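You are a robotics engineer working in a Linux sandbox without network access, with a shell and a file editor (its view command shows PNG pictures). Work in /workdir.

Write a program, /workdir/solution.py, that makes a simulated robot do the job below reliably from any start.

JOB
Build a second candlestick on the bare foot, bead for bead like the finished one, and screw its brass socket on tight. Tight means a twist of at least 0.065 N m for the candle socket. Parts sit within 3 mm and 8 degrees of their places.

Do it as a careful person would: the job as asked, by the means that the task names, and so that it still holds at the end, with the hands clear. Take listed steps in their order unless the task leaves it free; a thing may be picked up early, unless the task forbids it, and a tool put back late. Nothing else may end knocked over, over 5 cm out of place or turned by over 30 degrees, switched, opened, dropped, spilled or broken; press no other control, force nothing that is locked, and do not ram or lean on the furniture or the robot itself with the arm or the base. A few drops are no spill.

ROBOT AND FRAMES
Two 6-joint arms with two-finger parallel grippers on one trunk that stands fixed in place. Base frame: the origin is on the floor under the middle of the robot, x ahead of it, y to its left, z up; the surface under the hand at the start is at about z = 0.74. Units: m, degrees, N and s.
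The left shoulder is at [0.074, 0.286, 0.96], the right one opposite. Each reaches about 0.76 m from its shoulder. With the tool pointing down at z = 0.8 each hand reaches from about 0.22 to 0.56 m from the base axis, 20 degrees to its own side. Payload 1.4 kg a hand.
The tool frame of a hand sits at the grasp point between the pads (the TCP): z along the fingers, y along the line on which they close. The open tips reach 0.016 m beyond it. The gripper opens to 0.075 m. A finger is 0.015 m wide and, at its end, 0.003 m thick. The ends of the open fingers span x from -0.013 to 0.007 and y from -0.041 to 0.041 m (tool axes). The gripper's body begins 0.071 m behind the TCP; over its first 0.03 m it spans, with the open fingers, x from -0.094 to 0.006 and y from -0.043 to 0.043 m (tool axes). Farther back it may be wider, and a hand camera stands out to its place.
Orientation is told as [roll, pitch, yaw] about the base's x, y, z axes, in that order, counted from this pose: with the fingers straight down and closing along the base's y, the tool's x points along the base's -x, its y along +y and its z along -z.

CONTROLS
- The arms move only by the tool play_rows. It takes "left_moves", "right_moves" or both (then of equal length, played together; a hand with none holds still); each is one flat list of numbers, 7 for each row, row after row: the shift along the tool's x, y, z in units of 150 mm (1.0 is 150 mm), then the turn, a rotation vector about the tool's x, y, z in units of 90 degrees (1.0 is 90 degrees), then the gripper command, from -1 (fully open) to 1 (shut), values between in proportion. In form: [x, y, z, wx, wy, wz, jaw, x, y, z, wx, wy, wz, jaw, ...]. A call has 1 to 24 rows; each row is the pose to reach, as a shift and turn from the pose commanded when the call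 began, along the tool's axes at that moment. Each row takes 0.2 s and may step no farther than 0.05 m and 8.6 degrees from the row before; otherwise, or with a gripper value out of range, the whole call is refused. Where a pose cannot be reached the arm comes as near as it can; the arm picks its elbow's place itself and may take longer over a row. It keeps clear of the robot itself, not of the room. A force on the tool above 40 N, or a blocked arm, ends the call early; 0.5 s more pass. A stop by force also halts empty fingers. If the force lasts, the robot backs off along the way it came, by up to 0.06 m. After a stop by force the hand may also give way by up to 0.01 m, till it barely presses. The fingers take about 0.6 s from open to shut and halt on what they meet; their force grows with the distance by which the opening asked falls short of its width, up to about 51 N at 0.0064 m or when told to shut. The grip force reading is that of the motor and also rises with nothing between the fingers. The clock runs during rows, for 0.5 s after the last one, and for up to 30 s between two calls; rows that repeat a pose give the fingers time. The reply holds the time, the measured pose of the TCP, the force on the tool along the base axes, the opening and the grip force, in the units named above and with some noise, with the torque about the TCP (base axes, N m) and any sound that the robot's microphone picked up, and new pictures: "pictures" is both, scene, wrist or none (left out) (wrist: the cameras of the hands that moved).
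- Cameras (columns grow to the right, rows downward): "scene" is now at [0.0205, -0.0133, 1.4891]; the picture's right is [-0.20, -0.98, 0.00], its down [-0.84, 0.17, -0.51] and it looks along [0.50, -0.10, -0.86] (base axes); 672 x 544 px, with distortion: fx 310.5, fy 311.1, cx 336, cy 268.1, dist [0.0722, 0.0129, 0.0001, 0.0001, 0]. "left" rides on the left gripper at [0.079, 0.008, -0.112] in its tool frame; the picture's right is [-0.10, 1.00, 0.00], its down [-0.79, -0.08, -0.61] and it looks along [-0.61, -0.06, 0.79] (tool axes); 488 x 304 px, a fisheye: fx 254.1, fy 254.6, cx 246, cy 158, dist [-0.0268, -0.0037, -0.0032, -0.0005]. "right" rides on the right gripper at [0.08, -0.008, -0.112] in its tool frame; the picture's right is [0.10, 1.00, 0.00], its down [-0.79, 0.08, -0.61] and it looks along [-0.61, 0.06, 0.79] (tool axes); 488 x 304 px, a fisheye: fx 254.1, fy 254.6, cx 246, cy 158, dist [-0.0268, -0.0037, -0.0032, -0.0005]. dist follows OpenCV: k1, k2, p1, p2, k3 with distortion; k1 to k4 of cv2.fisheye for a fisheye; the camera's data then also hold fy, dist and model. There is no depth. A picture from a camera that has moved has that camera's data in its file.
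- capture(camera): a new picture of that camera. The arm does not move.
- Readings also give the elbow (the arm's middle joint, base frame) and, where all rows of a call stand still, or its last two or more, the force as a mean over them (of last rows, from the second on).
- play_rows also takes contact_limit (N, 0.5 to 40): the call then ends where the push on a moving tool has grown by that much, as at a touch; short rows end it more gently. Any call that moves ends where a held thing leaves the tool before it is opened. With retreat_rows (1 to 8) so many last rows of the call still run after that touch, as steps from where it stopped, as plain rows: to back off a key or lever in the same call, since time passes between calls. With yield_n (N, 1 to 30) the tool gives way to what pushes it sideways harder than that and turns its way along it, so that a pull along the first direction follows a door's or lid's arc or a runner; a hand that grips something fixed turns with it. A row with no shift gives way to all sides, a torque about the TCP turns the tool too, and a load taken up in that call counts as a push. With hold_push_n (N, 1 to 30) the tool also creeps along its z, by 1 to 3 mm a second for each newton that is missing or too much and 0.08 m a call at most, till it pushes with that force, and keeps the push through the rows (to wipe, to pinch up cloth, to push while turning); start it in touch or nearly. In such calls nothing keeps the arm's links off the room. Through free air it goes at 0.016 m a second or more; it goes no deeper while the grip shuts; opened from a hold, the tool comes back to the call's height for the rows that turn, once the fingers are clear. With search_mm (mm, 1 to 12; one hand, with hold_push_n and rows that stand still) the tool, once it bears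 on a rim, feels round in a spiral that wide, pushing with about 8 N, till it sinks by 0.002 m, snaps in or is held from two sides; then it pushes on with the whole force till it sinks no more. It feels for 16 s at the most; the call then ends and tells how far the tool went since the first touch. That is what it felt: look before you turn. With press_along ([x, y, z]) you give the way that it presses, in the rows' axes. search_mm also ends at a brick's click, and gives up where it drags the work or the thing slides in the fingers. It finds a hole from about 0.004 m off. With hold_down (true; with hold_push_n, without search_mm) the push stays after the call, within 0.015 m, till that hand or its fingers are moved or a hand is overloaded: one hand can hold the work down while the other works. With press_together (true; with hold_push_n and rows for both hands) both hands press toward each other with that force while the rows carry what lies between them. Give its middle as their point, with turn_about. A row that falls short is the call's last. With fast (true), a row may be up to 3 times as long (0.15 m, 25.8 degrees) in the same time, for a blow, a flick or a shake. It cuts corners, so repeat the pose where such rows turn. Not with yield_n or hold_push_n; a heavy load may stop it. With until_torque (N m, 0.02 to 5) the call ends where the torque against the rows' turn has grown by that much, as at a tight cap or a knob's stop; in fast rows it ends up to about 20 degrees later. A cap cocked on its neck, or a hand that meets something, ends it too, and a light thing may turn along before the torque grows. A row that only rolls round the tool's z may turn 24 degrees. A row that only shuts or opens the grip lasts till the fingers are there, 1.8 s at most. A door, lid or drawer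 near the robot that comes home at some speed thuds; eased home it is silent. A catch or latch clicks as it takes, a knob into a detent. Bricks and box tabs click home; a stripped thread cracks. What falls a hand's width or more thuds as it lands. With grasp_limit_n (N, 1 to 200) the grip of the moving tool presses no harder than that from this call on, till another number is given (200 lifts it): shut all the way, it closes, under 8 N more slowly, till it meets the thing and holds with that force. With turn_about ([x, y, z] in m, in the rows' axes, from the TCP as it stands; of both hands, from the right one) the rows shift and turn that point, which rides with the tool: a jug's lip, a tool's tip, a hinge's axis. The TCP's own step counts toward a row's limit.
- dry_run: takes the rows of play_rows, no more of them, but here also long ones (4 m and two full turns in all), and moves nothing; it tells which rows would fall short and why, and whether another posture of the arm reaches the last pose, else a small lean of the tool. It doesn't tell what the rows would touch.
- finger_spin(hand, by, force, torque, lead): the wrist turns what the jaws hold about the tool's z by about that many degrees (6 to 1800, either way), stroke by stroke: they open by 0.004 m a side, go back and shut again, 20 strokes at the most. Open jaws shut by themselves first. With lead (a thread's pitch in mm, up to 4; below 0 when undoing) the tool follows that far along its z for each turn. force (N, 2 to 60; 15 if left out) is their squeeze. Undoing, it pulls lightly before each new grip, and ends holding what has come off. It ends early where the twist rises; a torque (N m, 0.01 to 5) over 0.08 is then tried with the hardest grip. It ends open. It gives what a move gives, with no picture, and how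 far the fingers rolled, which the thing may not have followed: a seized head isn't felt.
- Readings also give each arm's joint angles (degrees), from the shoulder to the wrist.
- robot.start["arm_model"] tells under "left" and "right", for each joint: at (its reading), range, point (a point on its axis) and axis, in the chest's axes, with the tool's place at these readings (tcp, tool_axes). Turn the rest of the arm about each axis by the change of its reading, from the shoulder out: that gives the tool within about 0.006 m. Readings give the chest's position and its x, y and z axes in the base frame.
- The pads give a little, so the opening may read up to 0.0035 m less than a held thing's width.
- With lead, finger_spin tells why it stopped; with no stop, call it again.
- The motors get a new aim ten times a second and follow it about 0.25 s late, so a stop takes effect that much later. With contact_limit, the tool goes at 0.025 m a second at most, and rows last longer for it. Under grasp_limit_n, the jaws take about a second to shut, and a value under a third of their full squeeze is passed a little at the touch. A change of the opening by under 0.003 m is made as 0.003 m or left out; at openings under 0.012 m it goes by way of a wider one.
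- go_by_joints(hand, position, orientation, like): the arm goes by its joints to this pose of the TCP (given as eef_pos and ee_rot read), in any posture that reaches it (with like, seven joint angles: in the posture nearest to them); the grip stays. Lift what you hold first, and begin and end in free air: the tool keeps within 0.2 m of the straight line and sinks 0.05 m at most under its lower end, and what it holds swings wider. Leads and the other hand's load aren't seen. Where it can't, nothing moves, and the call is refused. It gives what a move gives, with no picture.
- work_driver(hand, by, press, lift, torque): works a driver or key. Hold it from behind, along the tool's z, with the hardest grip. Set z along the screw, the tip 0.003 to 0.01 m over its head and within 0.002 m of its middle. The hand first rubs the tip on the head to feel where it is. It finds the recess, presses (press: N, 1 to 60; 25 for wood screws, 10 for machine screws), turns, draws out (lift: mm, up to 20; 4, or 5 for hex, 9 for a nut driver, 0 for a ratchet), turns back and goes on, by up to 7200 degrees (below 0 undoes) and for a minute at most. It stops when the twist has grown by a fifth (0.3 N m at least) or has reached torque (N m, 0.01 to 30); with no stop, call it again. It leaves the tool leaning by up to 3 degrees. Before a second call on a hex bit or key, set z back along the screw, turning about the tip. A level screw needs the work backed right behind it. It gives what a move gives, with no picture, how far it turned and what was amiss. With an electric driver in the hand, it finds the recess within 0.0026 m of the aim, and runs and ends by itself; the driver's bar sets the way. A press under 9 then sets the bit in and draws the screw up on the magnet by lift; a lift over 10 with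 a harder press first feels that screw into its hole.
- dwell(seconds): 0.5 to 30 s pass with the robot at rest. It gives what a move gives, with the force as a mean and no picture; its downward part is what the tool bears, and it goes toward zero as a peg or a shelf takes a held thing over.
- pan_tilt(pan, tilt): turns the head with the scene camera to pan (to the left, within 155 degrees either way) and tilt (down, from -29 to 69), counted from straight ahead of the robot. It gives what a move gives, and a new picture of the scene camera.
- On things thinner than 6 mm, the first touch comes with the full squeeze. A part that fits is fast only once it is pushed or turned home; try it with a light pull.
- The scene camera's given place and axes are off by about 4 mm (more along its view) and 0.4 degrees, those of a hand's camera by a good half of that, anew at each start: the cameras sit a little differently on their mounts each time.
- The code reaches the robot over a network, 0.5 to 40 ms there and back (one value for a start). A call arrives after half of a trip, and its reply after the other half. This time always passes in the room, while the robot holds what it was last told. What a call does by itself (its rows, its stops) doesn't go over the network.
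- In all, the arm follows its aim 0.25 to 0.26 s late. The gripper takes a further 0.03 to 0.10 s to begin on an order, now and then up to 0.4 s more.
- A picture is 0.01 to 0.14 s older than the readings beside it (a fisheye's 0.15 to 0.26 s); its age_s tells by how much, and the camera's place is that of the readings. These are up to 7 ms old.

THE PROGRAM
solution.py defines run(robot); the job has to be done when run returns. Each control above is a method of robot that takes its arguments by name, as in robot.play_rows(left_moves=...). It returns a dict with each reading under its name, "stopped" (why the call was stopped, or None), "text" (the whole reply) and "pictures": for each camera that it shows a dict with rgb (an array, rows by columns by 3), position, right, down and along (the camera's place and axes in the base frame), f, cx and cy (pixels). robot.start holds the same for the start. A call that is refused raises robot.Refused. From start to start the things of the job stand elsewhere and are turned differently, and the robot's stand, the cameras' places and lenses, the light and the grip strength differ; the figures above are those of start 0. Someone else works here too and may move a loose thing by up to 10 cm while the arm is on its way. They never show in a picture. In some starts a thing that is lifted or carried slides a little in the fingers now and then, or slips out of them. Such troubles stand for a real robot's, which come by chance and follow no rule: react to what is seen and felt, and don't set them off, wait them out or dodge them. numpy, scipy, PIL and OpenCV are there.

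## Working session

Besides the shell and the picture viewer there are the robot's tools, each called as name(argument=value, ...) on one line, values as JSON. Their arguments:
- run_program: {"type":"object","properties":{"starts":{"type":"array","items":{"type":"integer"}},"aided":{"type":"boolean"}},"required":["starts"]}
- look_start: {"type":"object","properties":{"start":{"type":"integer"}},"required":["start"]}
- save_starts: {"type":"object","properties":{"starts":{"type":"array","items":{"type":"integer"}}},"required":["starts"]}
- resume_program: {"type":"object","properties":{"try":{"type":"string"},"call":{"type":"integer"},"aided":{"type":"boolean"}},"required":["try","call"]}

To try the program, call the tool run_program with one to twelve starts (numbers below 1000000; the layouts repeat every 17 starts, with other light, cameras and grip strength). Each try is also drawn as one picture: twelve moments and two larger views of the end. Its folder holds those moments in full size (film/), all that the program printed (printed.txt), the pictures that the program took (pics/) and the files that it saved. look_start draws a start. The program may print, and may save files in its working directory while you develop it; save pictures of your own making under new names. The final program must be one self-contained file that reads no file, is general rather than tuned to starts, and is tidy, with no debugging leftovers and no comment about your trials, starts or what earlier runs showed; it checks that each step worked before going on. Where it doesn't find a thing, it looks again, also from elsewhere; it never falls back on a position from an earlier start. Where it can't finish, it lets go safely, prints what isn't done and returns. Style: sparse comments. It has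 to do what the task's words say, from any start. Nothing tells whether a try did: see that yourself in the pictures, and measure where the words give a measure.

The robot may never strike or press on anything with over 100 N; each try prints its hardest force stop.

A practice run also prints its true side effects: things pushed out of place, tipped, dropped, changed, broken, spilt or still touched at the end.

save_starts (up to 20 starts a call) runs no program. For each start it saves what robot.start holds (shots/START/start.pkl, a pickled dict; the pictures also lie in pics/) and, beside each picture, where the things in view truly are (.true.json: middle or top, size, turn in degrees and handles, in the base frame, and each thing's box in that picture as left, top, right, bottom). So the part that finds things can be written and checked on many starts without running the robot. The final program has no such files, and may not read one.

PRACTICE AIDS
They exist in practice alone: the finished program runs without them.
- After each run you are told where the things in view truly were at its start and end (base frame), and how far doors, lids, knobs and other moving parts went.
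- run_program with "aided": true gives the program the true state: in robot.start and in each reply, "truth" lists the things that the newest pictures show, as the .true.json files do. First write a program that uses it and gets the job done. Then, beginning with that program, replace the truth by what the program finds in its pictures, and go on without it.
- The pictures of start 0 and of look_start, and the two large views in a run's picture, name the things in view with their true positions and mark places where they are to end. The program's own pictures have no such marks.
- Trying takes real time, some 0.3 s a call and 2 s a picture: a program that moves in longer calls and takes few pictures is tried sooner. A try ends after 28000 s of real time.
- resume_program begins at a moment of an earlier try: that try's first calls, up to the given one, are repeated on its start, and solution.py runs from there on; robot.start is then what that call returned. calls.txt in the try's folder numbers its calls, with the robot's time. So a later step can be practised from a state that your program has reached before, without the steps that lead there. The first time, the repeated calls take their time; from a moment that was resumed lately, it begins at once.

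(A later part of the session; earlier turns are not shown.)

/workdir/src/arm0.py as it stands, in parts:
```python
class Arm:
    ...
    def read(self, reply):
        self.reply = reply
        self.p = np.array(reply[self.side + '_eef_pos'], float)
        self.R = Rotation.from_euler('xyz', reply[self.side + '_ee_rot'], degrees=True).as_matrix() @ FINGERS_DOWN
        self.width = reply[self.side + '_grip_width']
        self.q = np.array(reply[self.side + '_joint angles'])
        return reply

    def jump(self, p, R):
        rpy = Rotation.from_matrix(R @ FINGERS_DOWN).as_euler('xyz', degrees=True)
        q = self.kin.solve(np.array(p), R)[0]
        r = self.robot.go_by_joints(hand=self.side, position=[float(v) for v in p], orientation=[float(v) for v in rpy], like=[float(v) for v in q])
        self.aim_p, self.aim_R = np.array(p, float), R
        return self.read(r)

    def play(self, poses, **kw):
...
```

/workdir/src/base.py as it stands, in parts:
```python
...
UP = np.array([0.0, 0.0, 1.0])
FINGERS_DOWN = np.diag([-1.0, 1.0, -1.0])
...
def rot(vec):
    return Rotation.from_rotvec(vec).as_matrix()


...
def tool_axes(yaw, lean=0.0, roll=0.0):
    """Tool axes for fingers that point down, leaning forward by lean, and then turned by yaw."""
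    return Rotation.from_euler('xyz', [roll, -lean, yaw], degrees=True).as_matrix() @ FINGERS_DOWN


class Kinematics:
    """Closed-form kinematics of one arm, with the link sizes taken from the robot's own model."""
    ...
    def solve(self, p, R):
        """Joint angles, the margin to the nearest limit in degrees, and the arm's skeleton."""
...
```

```bash
cd /workdir; ls runs/004_start1 runs/004_start1/pics; cut -c1-200 runs/004_start1/printed.txt | head -75; head -12 runs/004_start1/calls.txt | cut -c1-200
```

```text
runs/004_start1:
calls.txt
film
film.png
log.pkl
pics
printed.txt
solution.py

runs/004_start1/pics:
000_left.json
000_left.png
000_right.json
000_right.png
000_scene.json
000_scene.png
003_scene.json
003_scene.png
005_right.json
005_right.png
006_right.json
006_right.png
007_right.json
007_right.png
010_right.json
010_right.png
013_right.json
013_right.png
016_right.json
016_right.png
020_right.json
020_right.png
022_right.json
022_right.png
026_right.json
026_right.png
028_right.json
028_right.png
032_right.json
032_right.png
034_right.json
034_right.png
094_right.json
094_right.png
095_right.json
095_right.png
096_right.json
096_right.png
097_right.json
097_right.png
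time: 1.6
left_eef_pos: [0.2174, 0.4805, 1.0007]
left_ee_rot: [0.4, -8.5, 31.8]
left_ft_force: [4.4, 2.1, 2.0]
left_torque: [-0.02, 0.1, 0.07]
left_grip_width: 0.075
left_finger_force: 0.0
left_joint angles: [-47.4, -5.4, 0.0, 104.1, 72.9, 88.1, -15.4]
left_elbow: [0.057, 0.297, 1.2229]
right_eef_pos: [0.2781, -0.4373, 0.9675]
right_ee_rot: [-0.6, 1.5, -0.7]
right_ft_force: [-0.8, 0.5, 0.1]
right_torque: [0.0, 0.03, 0.02]
right_grip_width: 0.075
right_finger_force: 0.1
right_joint angles: [-27.0, 6.3, 0.0, 101.0, 73.7, 91.2, -26.3]
right_elbow: [0.1037, -0.3219, 1.2221]
chest position: [0.0003, 0.0001, 0.9598]
chest axes: [[1.0, 0.0001, 0.0], [-0.0001, 1.0, 0.0], [0.0, 0.0, 1.0]]
head pan, tilt: [13.5, 64.0]
dp [-2.6  0.5  0.7] dR [-0.4  1.5  1.9] dq [-0.03  0.94 -0.96  1.16  1.07  1.72]
dp [-2.8 -4.3  3.5] dR [-1.1  1.7  1.4] dq [ 0.3   0.51 -1.24  0.97  1.78 -1.35]
dict_keys(['stopped', 'text', 'time', 'left_eef_pos', 'left_ee_rot', 'left_ft_force', 'left_torque', 'left_grip_width', 'left_finger_force', 'left_joint angles', 'left_elbow', 'right_eef_pos', 'right_
1.6660804748535156
{'name': 'candlestick foot', 'centre': [0.313, -0.026, 0.834], 'size': [0.096, 0.096, 0.168], 'yaw': 1.0, 'tilt': 0, 'foot_top_z': [0.75, 0.918]}
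dp [-3.8 -0.8 -3.6] dR [-1.2  1.5  1.5] dq [-0.26  0.92 -0.68  1.68 -1.51 -1.02]
dp [-7.1 -1.4  1.6] dR [-0.8  1.2  0.7] dq [ 0.48 -0.55 -0.77  2.56 -0.39  0.11]
dp [-12.9 -11.  -11. ] dR [-2.2  2.4 -0.2] dq [ 0.3  -0.71  1.63  2.34  0.08  0.58]
dp [-12.2  -7.7  -6.8] dR [-1.3  1.6 -0.3] dq [ 0.57 -1.12  1.72  1.47  0.27  0.87]
dp [6.4 7.6 6.2] dR [ 1.7 -1.   0.3] dq [-0.38  0.82 -0.75 -1.94 -0.72 -0.22]
dp [-2.9 -2.  22.4] dR [-0.5  0.9  0.3] dq [-0.18 -6.29 -2.79 10.01 -0.52 -0.02]
dp [ 3.2  0.9 18.3] dR [ 0.6 -1.3 -1.7] dq [ 0.66 -2.43 -2.5   3.55  1.96  1.38]
green barrel bead dp [-7.8 -4.  29.2] dR [-0.   1.9  0.7] dq [-0.14 -2.1  -2.42  6.02 -1.1  -0.81]
green barrel bead dp [-1.1  0.8 33.8] dR [0.7 0.6 1. ] dq [-0.23 -3.05 -3.22  6.26 -1.18 -0.92]
candle socket dp [ 2.1 -5.1 38.5] dR [-0.7 -1.   0.6] dq [-0.25 -1.58 -5.76  6.64  0.9  -1.  ]
candle socket dp [ 3.5 -2.5 35.3] dR [-0.1 -0.6  0.3] dq [-0.35 -2.77 -3.61  5.88  0.1  -0.7 ]
red bicone bead dp [ 1.5 -3.4 35.8] dR [ 0.4 -0.5  0.7] dq [-0.46 -3.28 -2.54  5.23 -0.   -1.1 ]
red bicone bead dp [-0.2 -1.6 32. ] dR [-0.3  0.2  0.8] dq [-0.16 -3.79 -3.12  7.11 -0.2  -1.  ]
orange round bead dp [-7.3 -7.2 27.2] dR [-0.7  1.4  0.7] dq [-0.24 -3.64 -0.24  5.38  0.   -0.91]
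orange round bead dp [-1.9 -2.1 27.7] dR [-0.2  0.7  0.6] dq [-0.24 -4.89 -2.78  8.27 -0.41 -0.82]
16.924184799194336
dp [ 9.1  6.9 26.8] dR [ 1.5 -3.9 -0.7] dq [ 0.48 -1.64 -3.96  1.31  0.7   1.16]
dwell dp [ 0.1  2.  25. ] dR [ 0.2 -1.5 -0.7] dq [ 0.48 -1.34 -3.96  3.81  0.7   1.16]
[1. 0. 0.] [0.  0.  0.1] dp [-0.9  2.  25.1] dR [ 0.2 -1.5 -0.7] dq [ 0.55 -1.54 -3.82  3.75  0.71  1.23] [-5.0, -0.6, -1.6]
[1. 0. 0.] [ 0.   0.  -0.7] dp [-1.9  2.  24.4] dR [ 0.2 -1.3 -0.7] dq [ 0.63 -1.53 -3.57  3.8   0.72  1.2 ] [-6.1, -1.9, -2.7]
[1. 0. 0.] [0.7 0.3 0.5] dp [-2.2  2.3 24.9] dR [ 0.2 -1.5 -0.6] dq [ 0.7  -1.63 -3.52  3.84  0.74  1.18] [-5.0, -1.3, -1.7]
[1. 0. 0.] [ 1.9 -0.3 -0.2] dp [-1.3  2.  24.7] dR [ 0.1 -1.4 -0.6] dq [ 0.57 -1.43 -3.77  3.89  0.75  1.15] [-6.2, -1.7, -2.4]
[1. 0. 0.] [ 0.4 -0.2 -1. ] dp [-1.9  1.8 23.7] dR [ 0.1 -1.3 -0.6] dq [ 0.65 -1.42 -3.52  3.83  0.76  1.12] [-5.0, -1.3, -3.5]
[1. 0. 0.] [1.5 0.1 0.9] dp [-1.4  1.9 24.6] dR [ 0.1 -1.4 -0.6] dq [ 0.62 -1.42 -3.66  3.78  0.77  1.09] [-4.8, -2.2, -2.5]
[1. 0. 0.] [ 1.3 -0.5 -0.3] dp [-1.1  1.4 24.3] dR [ 0.  -1.2 -0.5] dq [ 0.49 -1.22 -3.91  3.92  0.69  0.96] [-5.4, -1.4, -2.5]
[1. 0. 0.] [ 1.2 -0.3 -0.3] dp [-0.9  1.1 24. ] dR [ 0.  -1.2 -0.5] dq [ 0.46 -1.22 -3.75  3.96  0.7   0.83] [-5.8, -2.6, -2.7]
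[-1. -0. -0.] [0. 0. 0.] dp [ 0.1  1.1 24. ] dR [ 0.  -1.2 -0.5] dq [ 0.39 -1.02 -4.11  4.02  0.69  0.76] [-5.3, -1.8, -2.5]
[-1. -0. -0.] [0.  0.  0.1] dp [ 1.1  1.1 24.1] dR [ 0.  -1.2 -0.5] dq [ 0.32 -0.82 -4.26  4.08  0.67  0.69] [-3.1, -1.4, -1.1]
[-1. -0. -0.] [-0.1  0.1  0. ] dp [ 2.   1.2 24.1] dR [ 0.  -1.2 -0.5] dq [ 0.25 -0.62 -4.52  4.13  0.66  0.62] [-1.6, -1.4, -1.3]
[-1. -0. -0.] [-0.1  0.1  0. ] dp [ 2.9  1.3 24.1] dR [ 0.  -1.2 -0.4] dq [ 0.27 -0.53 -4.77  4.19  0.65  0.55] [-0.8, 0.5, -0.2]
[-1. -0. -0.] [ 0.  -0.1  0. ] dp [ 3.9  1.2 24.1] dR [ 0.  -1.2 -0.5] dq [ 0.1  -0.33 -5.02  4.14  0.64  0.48] [0.8, 0.1, 0.9]
[-1. -0. -0.] [-0.1  0.1  0. ] dp [ 4.8  1.3 24.1] dR [ 0.  -1.2 -0.4] dq [ 0.13 -0.13 -5.27  4.2   0.62  0.4 ] [1.2, 1.8, 0.6]
[-1. -0. -0.] [-0.2  0.2  0. ] dp [ 5.6  1.5 24.1] dR [ 0.  -1.2 -0.4] dq [ 0.05  0.06 -5.52  4.25  0.61  0.33] [2.7, 1.6, 1.2]
[-1. -0. -0.] [ 0.   0.2 -0.2] dp [ 6.6  1.7 23.9] dR [ 0.  -1.2 -0.4] dq [-0.02  0.26 -5.76  4.31  0.6   0.26] [2.4, 2.1, 0.6]
[0. 1. 0.] [-0.4  0.5  0. ] dp [ 6.2  1.2 23.9] dR [ 0.  -1.2 -0.3] dq [-0.07  0.16 -5.54  4.28  0.57  0.21] [1.5, 1.0, 0.9]
[0. 1. 0.] [-0.2  0.   0. ] dp [ 6.   0.2 23.9] dR [ 0.  -1.2 -0.3] dq [-0.11  0.06 -5.41  4.26  0.55  0.07] [1.9, 0.2, 1.1]
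[0. 1. 0.] [-0.2  0.3 -0.1] dp [ 5.8 -0.5 23.8] dR [ 0.  -1.2 -0.2] dq [-0.26 -0.04 -5.29  4.24  0.52 -0.07] [2.3, 1.1, 0.5]
[0. 1. 0.] [-0.1  0.1  0. ] dp [ 5.7 -1.4 23.8] dR [ 0.  -1.2 -0.2] dq [-0.4  -0.14 -5.16  4.32  0.5  -0.22] [0.5, 0.2, 0.8]
[0. 1. 0.] [ 0.   0.1 -0.1] dp [ 5.7 -2.3 23.7] dR [ 0.  -1.2 -0.2] dq [-0.55 -0.24 -5.03  4.29  0.47 -0.36] [-0.1, -0.3, 0.1]
[0. 1. 0.] [-0.7  1.   0. ] dp [ 5.  -2.3 23.7] dR [ 0.  -1.2 -0.1] dq [-0.49 -0.34 -4.91  4.27  0.45 -0.5 ] [-0.7, -1.1, -0.8]
[0. 1. 0.] [-0.2  0.7  0.1] dp [ 4.8 -2.6 23.8] dR [ 0.  -1.2 -0. ] dq [-0.54 -0.44 -4.78  4.24  0.42 -0.54] [-0.6, -1.8, -1.2]
[0. 1. 0.] [-0.6  1.7 -0.1] dp [ 4.2 -1.9 23.7] dR [ 0.1 -1.2 -0. ] dq [-0.38 -0.54 -4.75  4.22  0.4  -0.48] [-1.4, -1.4, -0.6]
[-0. -1. -0.] [ 0.   0.1 -0.1] dp [ 4.2 -0.8 23.6] dR [ 0.1 -1.2 -0. ] dq [-0.24 -0.44 -4.88  4.24  0.42 -0.24] [-0.8, -0.1, 0.4]
[-0. -1. -0.] [ 0.  -0.1  0. ] dp [ 4.2  0.1 23.6] dR [ 0.1 -1.2 -0. ] dq [-0.09 -0.34 -5.01  4.27  0.45 -0.1 ] [-1.0, -1.0, -0.6]
[-0. -1. -0.] [ 0.2 -1.1  0. ] dp [ 4.4  0.  23.6] dR [ 0.1 -1.2 -0.2] dq [-0.15 -0.24 -5.13  4.29  0.47 -0.06] [-0.6, 0.6, -0.4]
[-0. -1. -0.] [0. 0. 0.] dp [ 4.4  1.  23.6] dR [ 0.  -1.1 -0.2] dq [-0.   -0.14 -5.26  4.32  0.5   0.08] [0.1, -0.4, 0.6]
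[-0. -1. -0.] [ 0.1 -0.3  0. ] dp [ 4.5  1.7 23.6] dR [ 0.  -1.1 -0.2] dq [ 0.14 -0.04 -5.29  4.34  0.52  0.23] [0.5, 0.4, 0.5]
[-0. -1. -0.] [ 0.1 -0.1  0.1] dp [ 4.6  2.6 23.7] dR [ 0.  -1.1 -0.3] dq [ 0.19  0.06 -5.41  4.36  0.55  0.37] [1.0, 0.7, 1.0]
[-0. -1. -0.] [ 0.  -0.2  0. ] dp [ 4.6  3.4 23.7] dR [ 0.  -1.1 -0.3] dq [ 0.33  0.16 -5.54  4.38  0.57  0.51] [0.6, 1.5, 0.9]
[-0. -1. -0.] [ 0.  -0.1  0. ] dp [ 4.6  4.3 23.7] dR [ 0.  -1.1 -0.3] dq [ 0.48  0.26 -5.66  4.41  0.6   0.66] [2.1, 1.5, 1.5]
1 1.6 s go_by_joints
2 2.5 s go_by_joints
3 3.7 s pan_tilt
4 5.5 s go_by_joints
5 6.4 s play_rows
6 7.4 s play_rows
7 8.3 s play_rows
8 9.6 s play_rows
9 10.7 s play_rows
10 11.9 s play_rows
11 13.8 s play_rows
12 14.9 s play_rows
```

View /workdir/runs/004_start1/film.png

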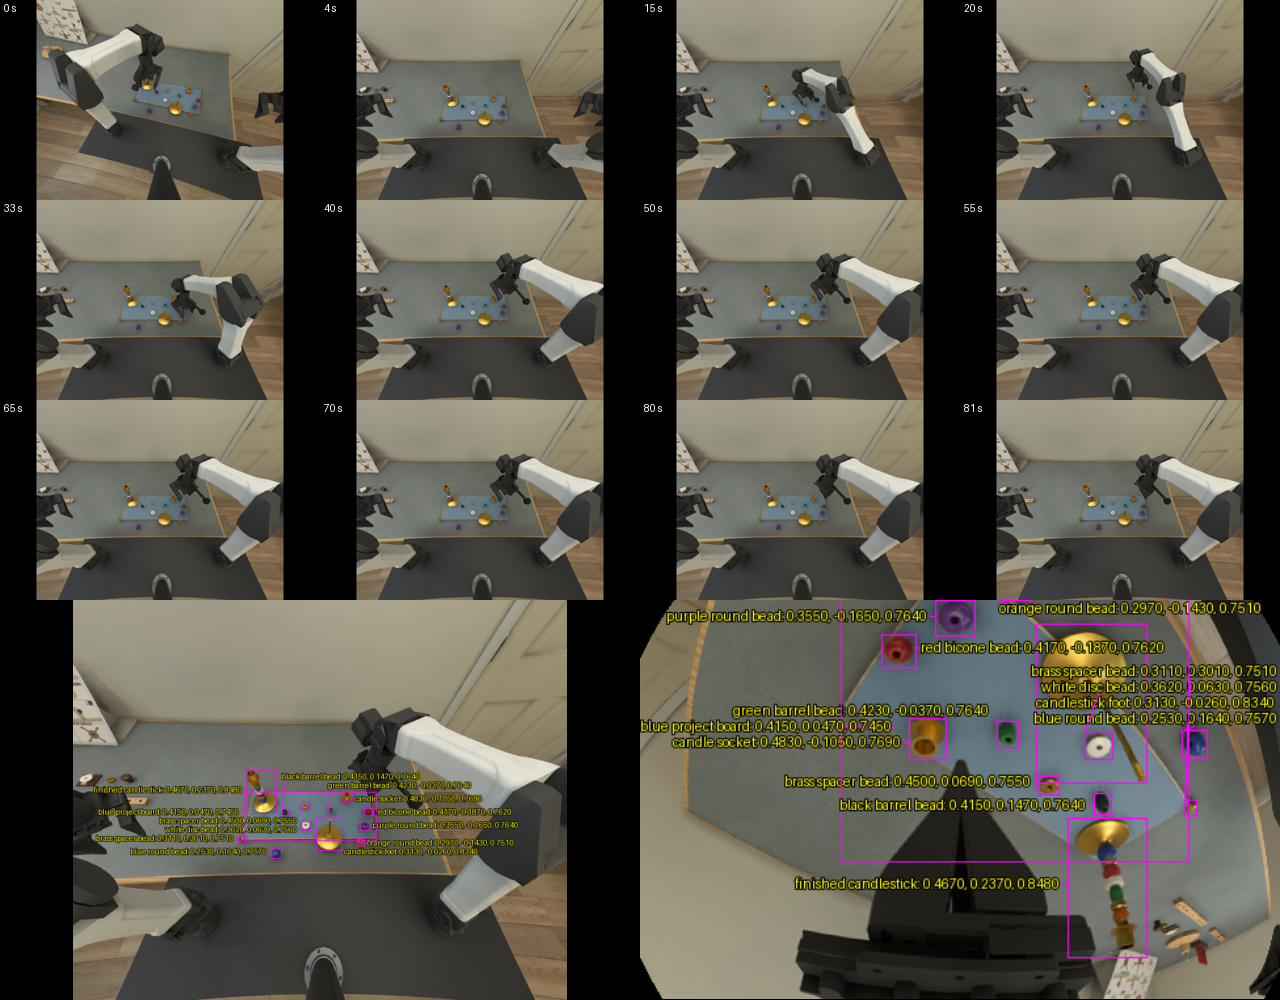

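```bash
cd /workdir; cat > tools/lg.py <<'E'
import pickle,sys,numpy as np,cv2
def load(run): return pickle.load(open(f'/workdir/runs/{run}/log.pkl','rb'))
def extra(text):
    return [l for l in text.split('\n') if not l.startswith(('time:','left_','right_','chest','head pan'))]
def sheet(ims,cols,path='/workdir/scratch/m.png',scale=1,labels=None):
    ims=[np.ascontiguousarray(cv2.resize(i,None,fx=scale,fy=scale,interpolation=cv2.INTER_CUBIC if scale>=1 else cv2.INTER_AREA)) for i in ims]
    h=max(i.shape[0] for i in ims);w=max(i.shape[1] for i in ims)
    rows=-(-len(ims)//cols);M=np.zeros((rows*h,cols*w,3),np.uint8)
    for k,i in enumerate(ims):
        if labels: cv2.putText(i,str(labels[k]),(3,14),0,0.5,(255,255,0),1)
        M[k//cols*h:k//cols*h+i.shape[0],k%cols*w:k%cols*w+i.shape[1]]=i
    cv2.imwrite(path,M[...,::-1])
E
python3 - <<'E'
import sys; sys.path.insert(0,'/workdir/tools')
from lg import *
L=load('004_start1')
for i,(n,kw,r,t) in enumerate(L[:14]):
    print(i,n,r['stopped'],extra(r['text']))
P=[(i,r['pictures']['right']['rgb']) for i,(n,kw,r,t) in enumerate(L) if 'right' in r.get('pictures',{}) and i>0]
sheet([p for i,p in P[:12]],3,labels=[i for i,p in P],scale=1.2)
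E
```

```text
0 start None []
1 go_by_joints None []
2 go_by_joints None []
3 pan_tilt None []
4 go_by_joints None []
5 play_rows None ["right joints allow a turn about the tool's z of: [120.0, -120.0]"]
6 play_rows None ["right joints allow a turn about the tool's z of: [120.0, -120.0]"]
7 play_rows None ["right joints allow a turn about the tool's z of: [120.0, -120.0]"]
8 play_rows None ["right joints allow a turn about the tool's z of: [120.0, -130.0]"]
9 play_rows None ["right hand out of reach, approached as far as the arm can: row 3 (row 3: the arm would meet the robot's body; short by 0.022 m and 0.0 degrees)", "right joints allow a turn about the tool's z of: [120.0, -60.0]"]
10 play_rows None ["right joints allow a turn about the tool's z of: [130.0, -120.0]"]
11 play_rows None ["right joints allow a turn about the tool's z of: [120.0, -120.0]"]
12 play_rows None ["right joints allow a turn about the tool's z of: [120.0, -120.0]"]
13 play_rows None ["right joints allow a turn about the tool's z of: [90.0, -140.0]"]
```

View /workdir/scratch/m.png

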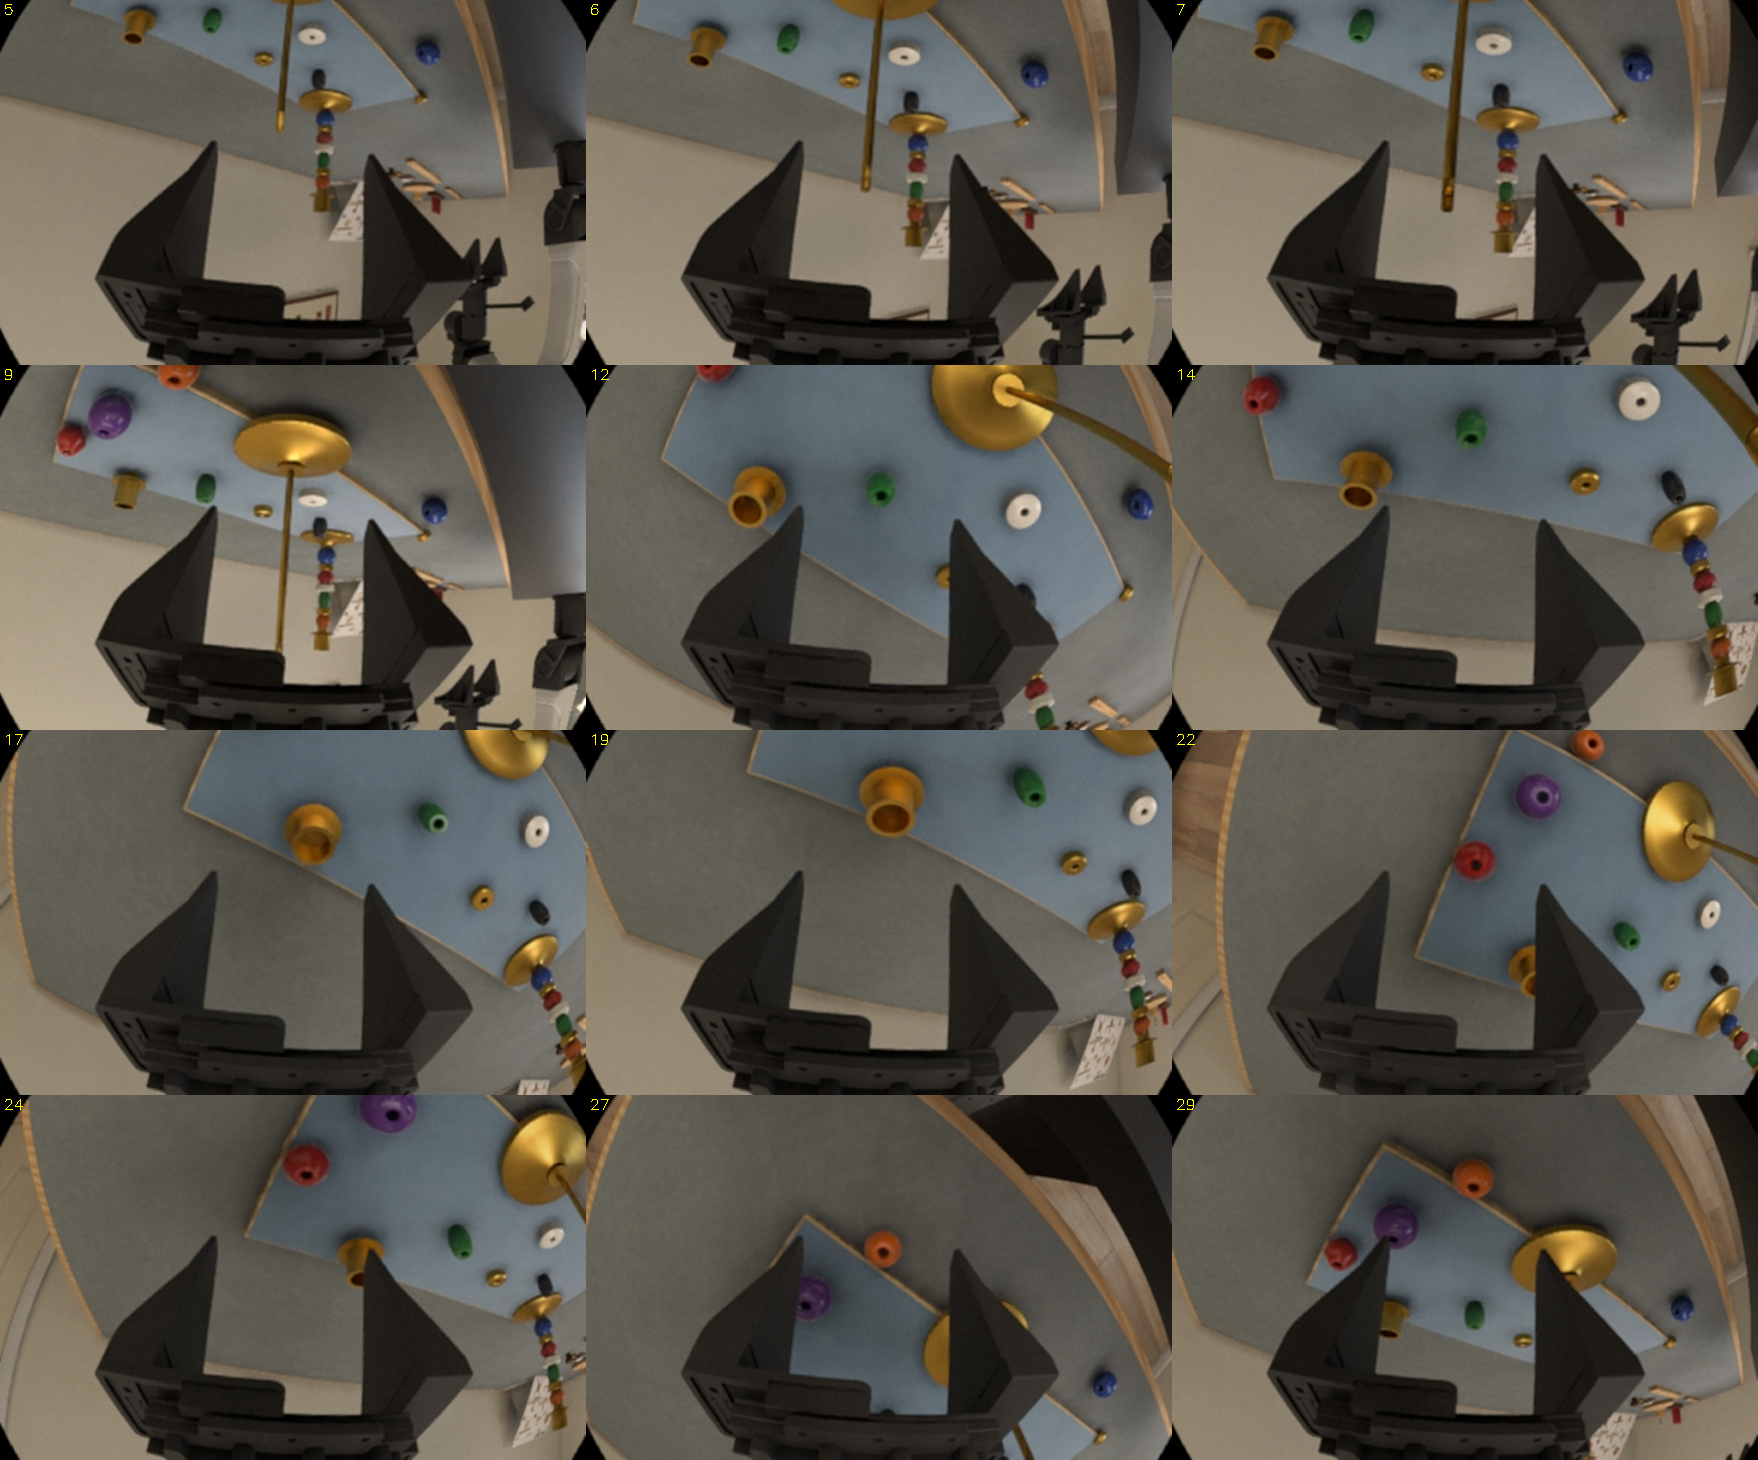

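```bash
cd /workdir; python3 - <<'E'
import sys; sys.path.insert(0,'/workdir/tools')
from lg import *
L=load('004_start1')
def c(i,x,y,r=45):
    im=cv2.copyMakeBorder(L[i][2]['pictures']['right']['rgb'],60,60,60,60,0)
    im=(255*(im/255.)**0.75).astype(np.uint8)
    return im[y+60-r:y+60+r,x+60-r:x+60+r]
sheet([c(7,231,150),c(5,234,90),c(9,243,85),c(12,335,25),c(19,254,60),c(17,261,86),c(9,105,100),c(7,278,140),c(22,305,55),c(27,247,128),c(14,389,30),c(14,343,98)],4,scale=5)
E
```

```text
(no output)
```

View /workdir/scratch/m.png

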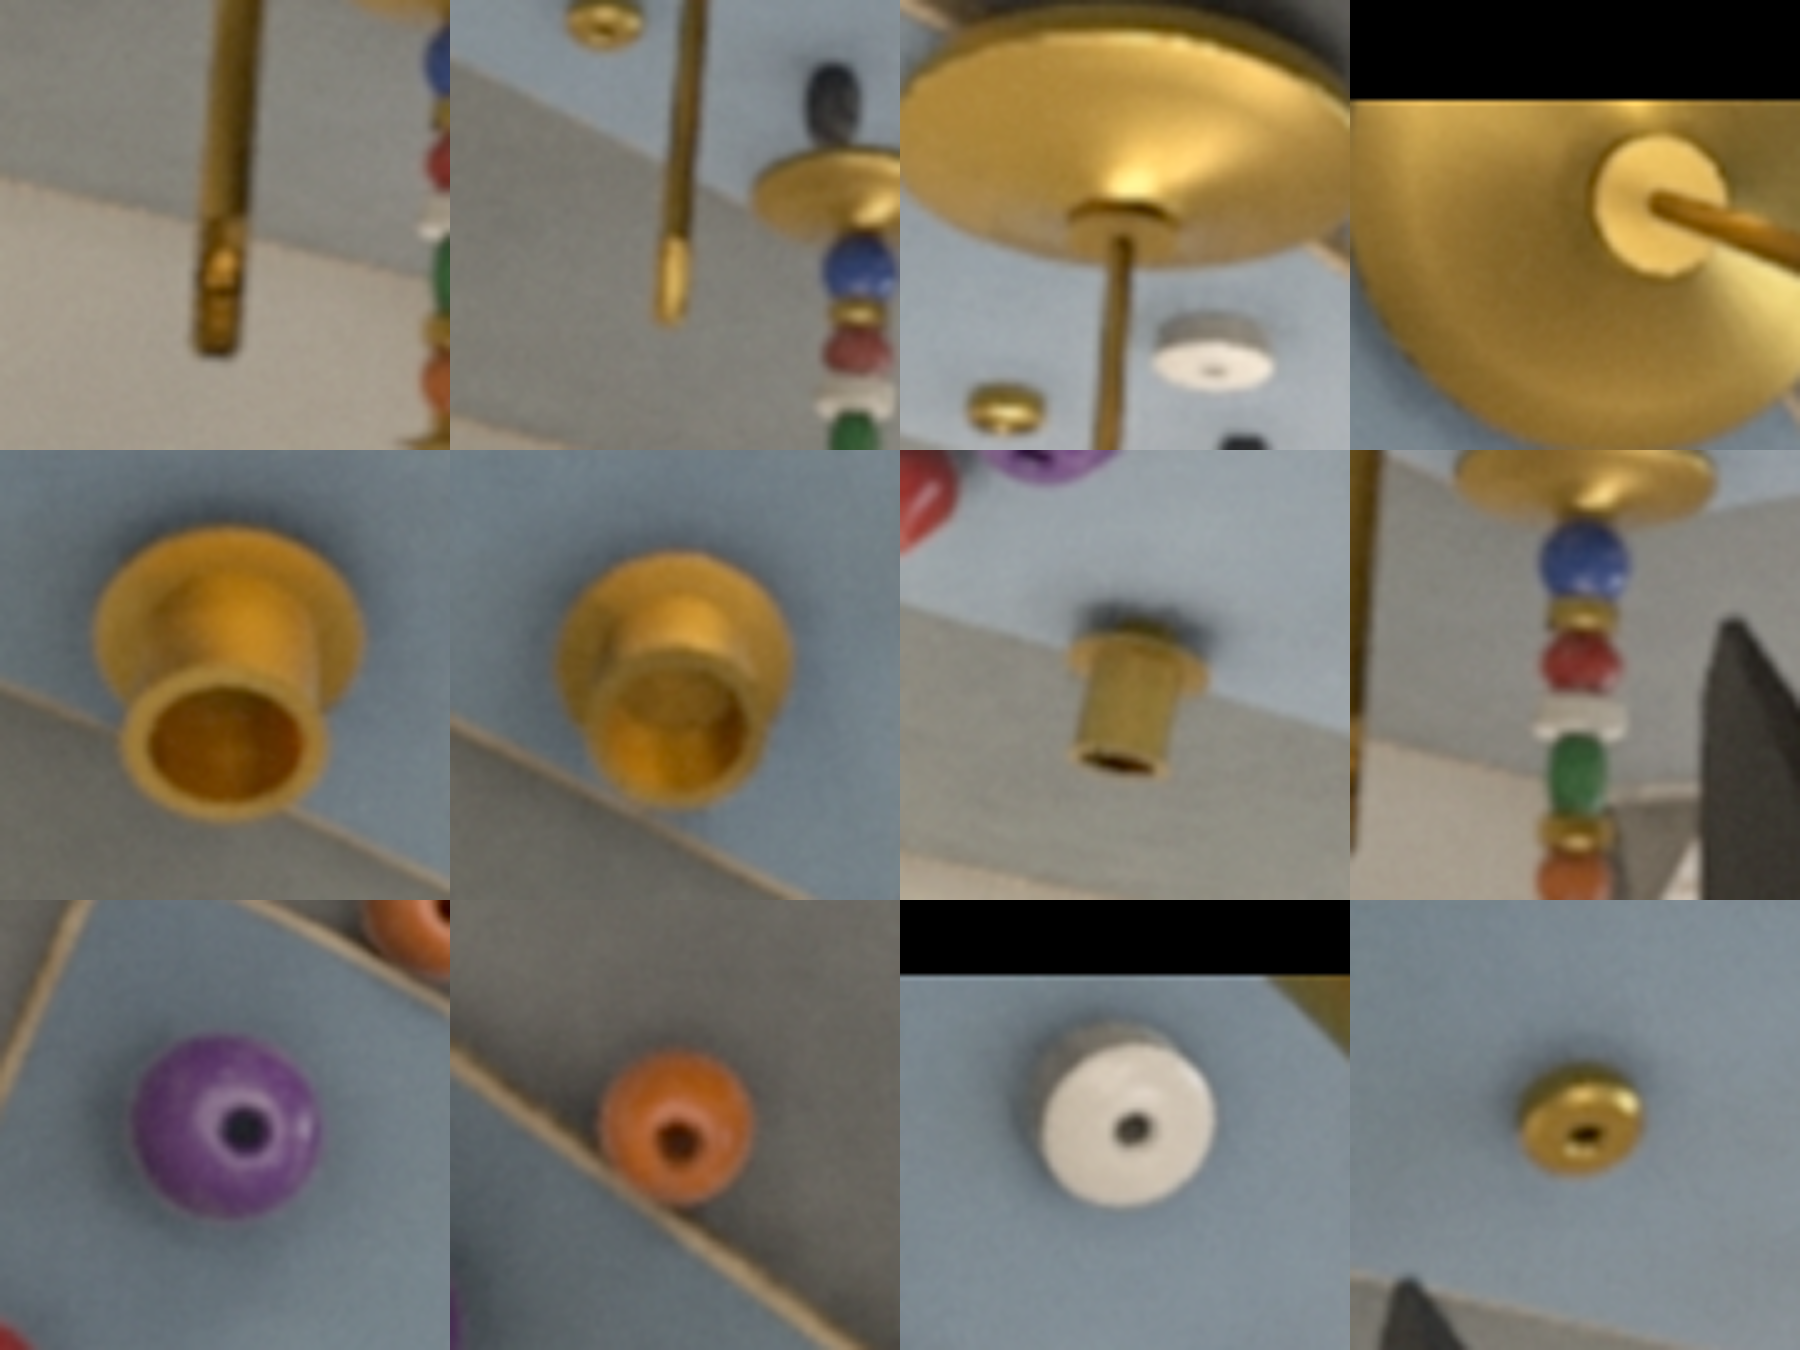

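```bash
cd /workdir; cat >> src/base.py <<'E'

    def pose(self, q):
        """TCP position and tool axes at these joint angles."""
        q = np.radians(q)
        az, pitch = q[0] * self.sign[0], q[1] + q[3] + q[4] - math.pi
        out = np.array([math.cos(az), math.sin(az), 0])
        slope = self.bend + math.pi / 2 - q[1] - q[3]
        r = self.offset + self.upper * math.sin(q[1]) + self.fore * math.cos(slope) - self.wrist * math.sin(pitch)
        h = self.upper * math.cos(q[1]) + self.fore * math.sin(slope) - self.wrist * math.cos(pitch)
        R = Rotation.from_euler('ZYXZ', [az, pitch, (q[5] - math.pi / 2) * self.sign[1], q[6] * self.sign[2]])
        R = R.as_matrix() @ FINGERS_DOWN
        return self.root + r * out + h * UP + R @ self.hand, R
E
python3 - <<'E'
import sys,pickle; sys.path.insert(0,'/workdir/src')
from base import *
st=pickle.load(open('/workdir/shots/1/start.pkl','rb'))
for side in('left','right'):
    k=Kinematics(st,side)
    p=np.array([.35,.1,.85]);R=tool_axes(30,20,10)
    q=k.solve(p,R)[0];p2,R2=k.pose(q);print(p2-p,np.abs(R2-R).max())
E
cat > scratch/e2.py <<'E'

def experiment(robot):
    L, R = Arm(robot, 'left'), Arm(robot, 'right')
    L.jump([0.22, 0.48, 1.0], tool_axes(30, 10))
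    p0 = np.array([0.42, -0.30, 0.94]); R0 = tool_axes(0, 0)
    R.jump(p0, R0)
    q0 = R.kin.solve(p0, R0)[0]
    m = np.array([1, 1, 0, 1, 1, 1, 1.])
    def goq(qs):
        r = R.play([R.kin.pose(q) + (-1,) for q in qs])
        robot.log[-1][1]['q'] = np.array(qs)
        return r
    robot.tag = 'ramp'
    amp = np.array([1.5, 2, 0, 2, 3.5, 3.5, 3.5])
    for s in list(np.arange(0, 1, 0.05)) + list(np.arange(1, -1, -0.05)) + list(np.arange(-1, 1.01, 0.05)):
        goq([q0 + amp * s])
    robot.tag = 'wait'
    for i in range(4):
        goq([q0 + amp] * 10)
    robot.tag = 'steps'
    rng = np.random.default_rng(0)
    for i in range(60):
        q = q0 + amp * rng.uniform(-1, 1, 7)
        goq([q]); goq([q] * 5)
    robot.tag = 'dither'
    for i in range(20):
        q = q0 + amp * rng.uniform(-1, 1, 7) * 0.5
        a = np.array([1.0, 1.4, 0, 1.4, 2.5, 2.5, 2.5])
        goq([q + a * (1 - 0.6 * k / 20) * (1 if k // 2 % 2 else -1) for k in range(22)] + [q, q])
E
cat src/base.py src/arm0.py scratch/e2.py > solution.py
```

```text
Traceback (most recent call last):
  File "<stdin>", line 7, in <module>
  File "/workdir/src/base.py", line 105, in pose
    R = Rotation.from_euler('ZYXZ', [az, pitch, (q[5] - math.pi / 2) * self.sign[1], q[6] * self.sign[2]])
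  File "scipy/spatial/transform/_rotation.pyx", line 1413, in scipy.spatial.transform._rotation.Rotation.from_euler
ValueError: Expected axis specification to be a non-empty string of upto 3 characters, got ZYXZ
```

run_program(starts=[1,2], aided=true)

```text
start 1: the program crashed; ended at 3 s after 2 calls; force stops 0; side effects: none; picture: runs/005_start1/film.png
truly, at the start (base frame, m): candlestick foot middle [0.313, -0.026, 0.834], turned 1.0 degrees; blue round bead middle [0.253, 0.164, 0.757], turned 36.0 degrees; brass spacer bead middle [0.45, 0.069, 0.755], turned -16.0 degrees; red bicone bead middle [0.417, -0.187, 0.762], turned -47.0 degrees; white disc bead middle [0.362, 0.063, 0.756], turned -144.0 degrees; green barrel bead middle [0.423, -0.037, 0.764], turned 72.0 degrees; brass spacer bead middle [0.311, 0.301, 0.751], turned 162.0 degrees; orange round bead middle [0.297, -0.143, 0.751], turned -169.0 degrees; candle socket middle [0.483, -0.105, 0.769], turned -60.0 degrees; black barrel bead middle [0.415, 0.147, 0.764], turned -90.0 degrees; finished candlestick middle [0.467, 0.237, 0.848], turned -90.0 degrees; blue project board middle [0.415, 0.047, 0.745], turned -90.0 degrees; purple round bead middle [0.355, -0.165, 0.764], turned -90.0 degrees
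truly, at the end (base frame, m): candlestick foot middle [0.313, -0.026, 0.834], turned 1.0 degrees; blue round bead middle [0.253, 0.164, 0.757], turned 36.0 degrees; brass spacer bead middle [0.45, 0.069, 0.755], turned -16.0 degrees; red bicone bead middle [0.417, -0.187, 0.762], turned -47.0 degrees; white disc bead middle [0.362, 0.063, 0.756], turned -144.0 degrees; green barrel bead middle [0.423, -0.037, 0.764], turned 72.0 degrees; brass spacer bead middle [0.311, 0.301, 0.751], turned 162.0 degrees; orange round bead middle [0.297, -0.143, 0.751], turned -169.0 degrees; candle socket middle [0.483, -0.105, 0.769], turned -60.0 degrees; purple round bead middle [0.355, -0.165, 0.764], turned -90.0 degrees; finished candlestick middle [0.467, 0.237, 0.848], turned -90.0 degrees; blue project board middle [0.415, 0.047, 0.745], turned -90.0 degrees
Traceback (most recent call last):
  File "solution.py", line 177, in run
    experiment(r)
    ~~~~~~~~~~^^^
  File "solution.py", line 195, in experiment
    goq([q0 + amp * s])
    ~~~^^^^^^^^^^^^^^^^
  File "solution.py", line 189, in goq
    r = R.play([R.kin.pose(q) + (-1,) for q in qs])
                ~~~~~~~~~~^^^
  File "solution.py", line 105, in pose
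    R = Rotation.from_euler('ZYXZ', [az, pitch, (q[5] - math.pi / 2) * self.sign[1], q[6] * self.sign[2]])
  File "scipy/spatial/transform/_rotation.pyx", line 1413, in scipy.spatial.transform._rotation.Rotation.from_euler
ValueError: Expected axis specification to be a non-empty string of upto 3 characters, got ZYXZ

start 2: the program crashed; ended at 3 s after 2 calls; force stops 0; side effects: none; picture: runs/005_start2/film.png
truly, at the start (base frame, m): candlestick foot middle [0.589, 0.094, 0.834], turned -16.0 degrees; blue round bead middle [0.403, 0.119, 0.764], turned -103.0 degrees; brass spacer bead middle [0.396, 0.27, 0.755], turned 162.0 degrees; red bicone bead middle [0.499, -0.002, 0.762], turned 14.0 degrees; white disc bead middle [0.633, -0.002, 0.746], turned -108.0 degrees; green barrel bead middle [0.541, -0.24, 0.754], turned 163.0 degrees; brass spacer bead middle [0.398, 0.039, 0.755], turned 113.0 degrees; orange round bead middle [0.458, 0.274, 0.761], turned 119.0 degrees; candle socket middle [0.419, -0.077, 0.769], turned -94.0 degrees; black barrel bead middle [0.498, 0.154, 0.764], turned -88.0 degrees; finished candlestick middle [0.548, 0.245, 0.848], turned -88.0 degrees; purple round bead middle [0.447, -0.16, 0.764], turned -88.0 degrees; blue project board middle [0.501, 0.054, 0.745], turned -88.0 degrees
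truly, at the end (base frame, m): candlestick foot middle [0.589, 0.094, 0.834], turned -16.0 degrees; blue round bead middle [0.403, 0.119, 0.764], turned -103.0 degrees; brass spacer bead middle [0.396, 0.27, 0.755], turned 162.0 degrees; red bicone bead middle [0.499, -0.002, 0.762], turned 14.0 degrees; white disc bead middle [0.633, -0.002, 0.746], turned -108.0 degrees; green barrel bead middle [0.541, -0.24, 0.754], turned 163.0 degrees; brass spacer bead middle [0.398, 0.039, 0.755], turned 113.0 degrees; orange round bead middle [0.458, 0.274, 0.761], turned 119.0 degrees; candle socket middle [0.419, -0.077, 0.769], turned -94.0 degrees; purple round bead middle [0.447, -0.16, 0.764], turned -88.0 degrees; blue project board middle [0.501, 0.054, 0.745], turned -88.0 degrees
Traceback (most recent call last):
  File "solution.py", line 177, in run
    experiment(r)
    ~~~~~~~~~~^^^
  File "solution.py", line 195, in experiment
    goq([q0 + amp * s])
    ~~~^^^^^^^^^^^^^^^^
  File "solution.py", line 189, in goq
    r = R.play([R.kin.pose(q) + (-1,) for q in qs])
                ~~~~~~~~~~^^^
  File "solution.py", line 105, in pose
    R = Rotation.from_euler('ZYXZ', [az, pitch, (q[5] - math.pi / 2) * self.sign[1], q[6] * self.sign[2]])
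  File "scipy/spatial/transform/_rotation.pyx", line 1413, in scipy.spatial.transform._rotation.Rotation.from_euler
ValueError: Expected axis specification to be a non-empty string of upto 3 characters, got ZYXZ
```

```bash
cd /workdir; python3 - <<'E'
s=open('src/base.py').read()
s=s.replace("""        R = Rotation.from_euler('ZYXZ', [az, pitch, (q[5] - math.pi / 2) * self.sign[1], q[6] * self.sign[2]])
        R = R.as_matrix() @ FINGERS_DOWN
""","""        wrist = Rotation.from_euler('YXZ', [pitch, (q[5] - math.pi / 2) * self.sign[1], q[6] * self.sign[2]])
        R = rot(az * UP) @ wrist.as_matrix() @ FINGERS_DOWN
""")
open('src/base.py','w').write(s)
import sys,pickle; sys.path.insert(0,'/workdir/src')
from base import *
st=pickle.load(open('/workdir/shots/1/start.pkl','rb'))
for side in('left','right'):
    k=Kinematics(st,side)
    p=np.array([.35,.1,.85]);R=tool_axes(30,20,10)
    q=k.solve(p,R)[0];p2,R2=k.pose(q);print(p2-p,np.abs(R2-R).max())
E
cat src/base.py src/arm0.py scratch/e2.py > solution.py
```

```text
[ 1.11022302e-16 -6.93889390e-17  1.11022302e-16] 5.273559366969494e-16
[5.55111512e-17 8.32667268e-17 1.11022302e-16] 2.220446049250313e-16
```

run_program(starts=[1,2], aided=true)

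```text
start 1: the program crashed; ended at 93 s after 114 calls; force stops 0; side effects: none; picture: runs/006_start1/film.png
truly, at the start (base frame, m): candlestick foot middle [0.313, -0.026, 0.834], turned 1.0 degrees; blue round bead middle [0.253, 0.164, 0.757], turned 36.0 degrees; brass spacer bead middle [0.45, 0.069, 0.755], turned -16.0 degrees; red bicone bead middle [0.417, -0.187, 0.762], turned -47.0 degrees; white disc bead middle [0.362, 0.063, 0.756], turned -144.0 degrees; green barrel bead middle [0.423, -0.037, 0.764], turned 72.0 degrees; brass spacer bead middle [0.311, 0.301, 0.751], turned 162.0 degrees; orange round bead middle [0.297, -0.143, 0.751], turned -169.0 degrees; candle socket middle [0.483, -0.105, 0.769], turned -60.0 degrees; black barrel bead middle [0.415, 0.147, 0.764], turned -90.0 degrees; finished candlestick middle [0.467, 0.237, 0.848], turned -90.0 degrees; blue project board middle [0.415, 0.047, 0.745], turned -90.0 degrees; purple round bead middle [0.355, -0.165, 0.764], turned -90.0 degrees
truly, at the end (base frame, m): candlestick foot middle [0.313, -0.026, 0.834], turned 1.0 degrees; blue round bead middle [0.253, 0.164, 0.757], turned 36.0 degrees; brass spacer bead middle [0.45, 0.069, 0.755], turned -16.0 degrees; red bicone bead middle [0.417, -0.187, 0.762], turned -47.0 degrees; white disc bead middle [0.362, 0.063, 0.756], turned -144.0 degrees; green barrel bead middle [0.423, -0.037, 0.764], turned 72.0 degrees; brass spacer bead middle [0.311, 0.301, 0.751], turned 162.0 degrees; orange round bead middle [0.297, -0.143, 0.751], turned -169.0 degrees; candle socket middle [0.483, -0.105, 0.769], turned -60.0 degrees; purple round bead middle [0.355, -0.165, 0.764], turned -90.0 degrees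; finished candlestick middle [0.467, 0.237, 0.848], turned -90.0 degrees; blue project board middle [0.415, 0.047, 0.745], turned -90.0 degrees; black barrel bead middle [0.415, 0.147, 0.764], turned -90.0 degrees
Traceback (most recent call last):
  File "solution.py", line 177, in run
    experiment(r)
    ~~~~~~~~~~^^^
  File "solution.py", line 203, in experiment
    goq([q]); goq([q] * 5)
    ~~~^^^^^
  File "solution.py", line 189, in goq
    r = R.play([R.kin.pose(q) + (-1,) for q in qs])
  File "solution.py", line 137, in play
    r = self.robot.play_rows(**{self.side + '_moves': [float(v) for v in rows]}, **kw)
  File "solution.py", line 166, in call
    r = f(**kw)
Refused: row 1 steps farther than a row can; nothing moved

start 2: the program crashed; ended at 93 s after 114 calls; force stops 0; side effects: none; picture: runs/006_start2/film.png
truly, at the start (base frame, m): candlestick foot middle [0.589, 0.094, 0.834], turned -16.0 degrees; blue round bead middle [0.403, 0.119, 0.764], turned -103.0 degrees; brass spacer bead middle [0.396, 0.27, 0.755], turned 162.0 degrees; red bicone bead middle [0.499, -0.002, 0.762], turned 14.0 degrees; white disc bead middle [0.633, -0.002, 0.746], turned -108.0 degrees; green barrel bead middle [0.541, -0.24, 0.754], turned 163.0 degrees; brass spacer bead middle [0.398, 0.039, 0.755], turned 113.0 degrees; orange round bead middle [0.458, 0.274, 0.761], turned 119.0 degrees; candle socket middle [0.419, -0.077, 0.769], turned -94.0 degrees; black barrel bead middle [0.498, 0.154, 0.764], turned -88.0 degrees; finished candlestick middle [0.548, 0.245, 0.848], turned -88.0 degrees; purple round bead middle [0.447, -0.16, 0.764], turned -88.0 degrees; blue project board middle [0.501, 0.054, 0.745], turned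 -88.0 degrees
truly, at the end (base frame, m): candlestick foot middle [0.589, 0.094, 0.834], turned -16.0 degrees; blue round bead middle [0.403, 0.119, 0.764], turned -103.0 degrees; brass spacer bead middle [0.396, 0.27, 0.755], turned 162.0 degrees; red bicone bead middle [0.499, -0.002, 0.762], turned 14.0 degrees; white disc bead middle [0.633, -0.002, 0.746], turned -108.0 degrees; green barrel bead middle [0.541, -0.24, 0.754], turned 163.0 degrees; brass spacer bead middle [0.398, 0.039, 0.755], turned 113.0 degrees; orange round bead middle [0.458, 0.274, 0.761], turned 119.0 degrees; candle socket middle [0.419, -0.077, 0.769], turned -94.0 degrees; purple round bead middle [0.447, -0.16, 0.764], turned -88.0 degrees; blue project board middle [0.501, 0.054, 0.745], turned -88.0 degrees
Traceback (most recent call last):
  File "solution.py", line 177, in run
    experiment(r)
    ~~~~~~~~~~^^^
  File "solution.py", line 203, in experiment
    goq([q]); goq([q] * 5)
    ~~~^^^^^
  File "solution.py", line 189, in goq
    r = R.play([R.kin.pose(q) + (-1,) for q in qs])
  File "solution.py", line 137, in play
    r = self.robot.play_rows(**{self.side + '_moves': [float(v) for v in rows]}, **kw)
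  File "solution.py", line 166, in call
    r = f(**kw)
Refused: row 1 steps farther than a row can; nothing moved
```

```bash
cd /workdir; python3 -c "import matplotlib; print(matplotlib.__version__)"; ls runs; pip list 2>/dev/null | head -40
```

```text
002_start1
004_start1
005_start1
005_start2
006_start1
006_start2Traceback (most recent call last):
  File "<string>", line 1, in <module>
    import matplotlib; print(matplotlib.__version__)
    ^^^^^^^^^^^^^^^^^
ModuleNotFoundError: No module named 'matplotlib'
```

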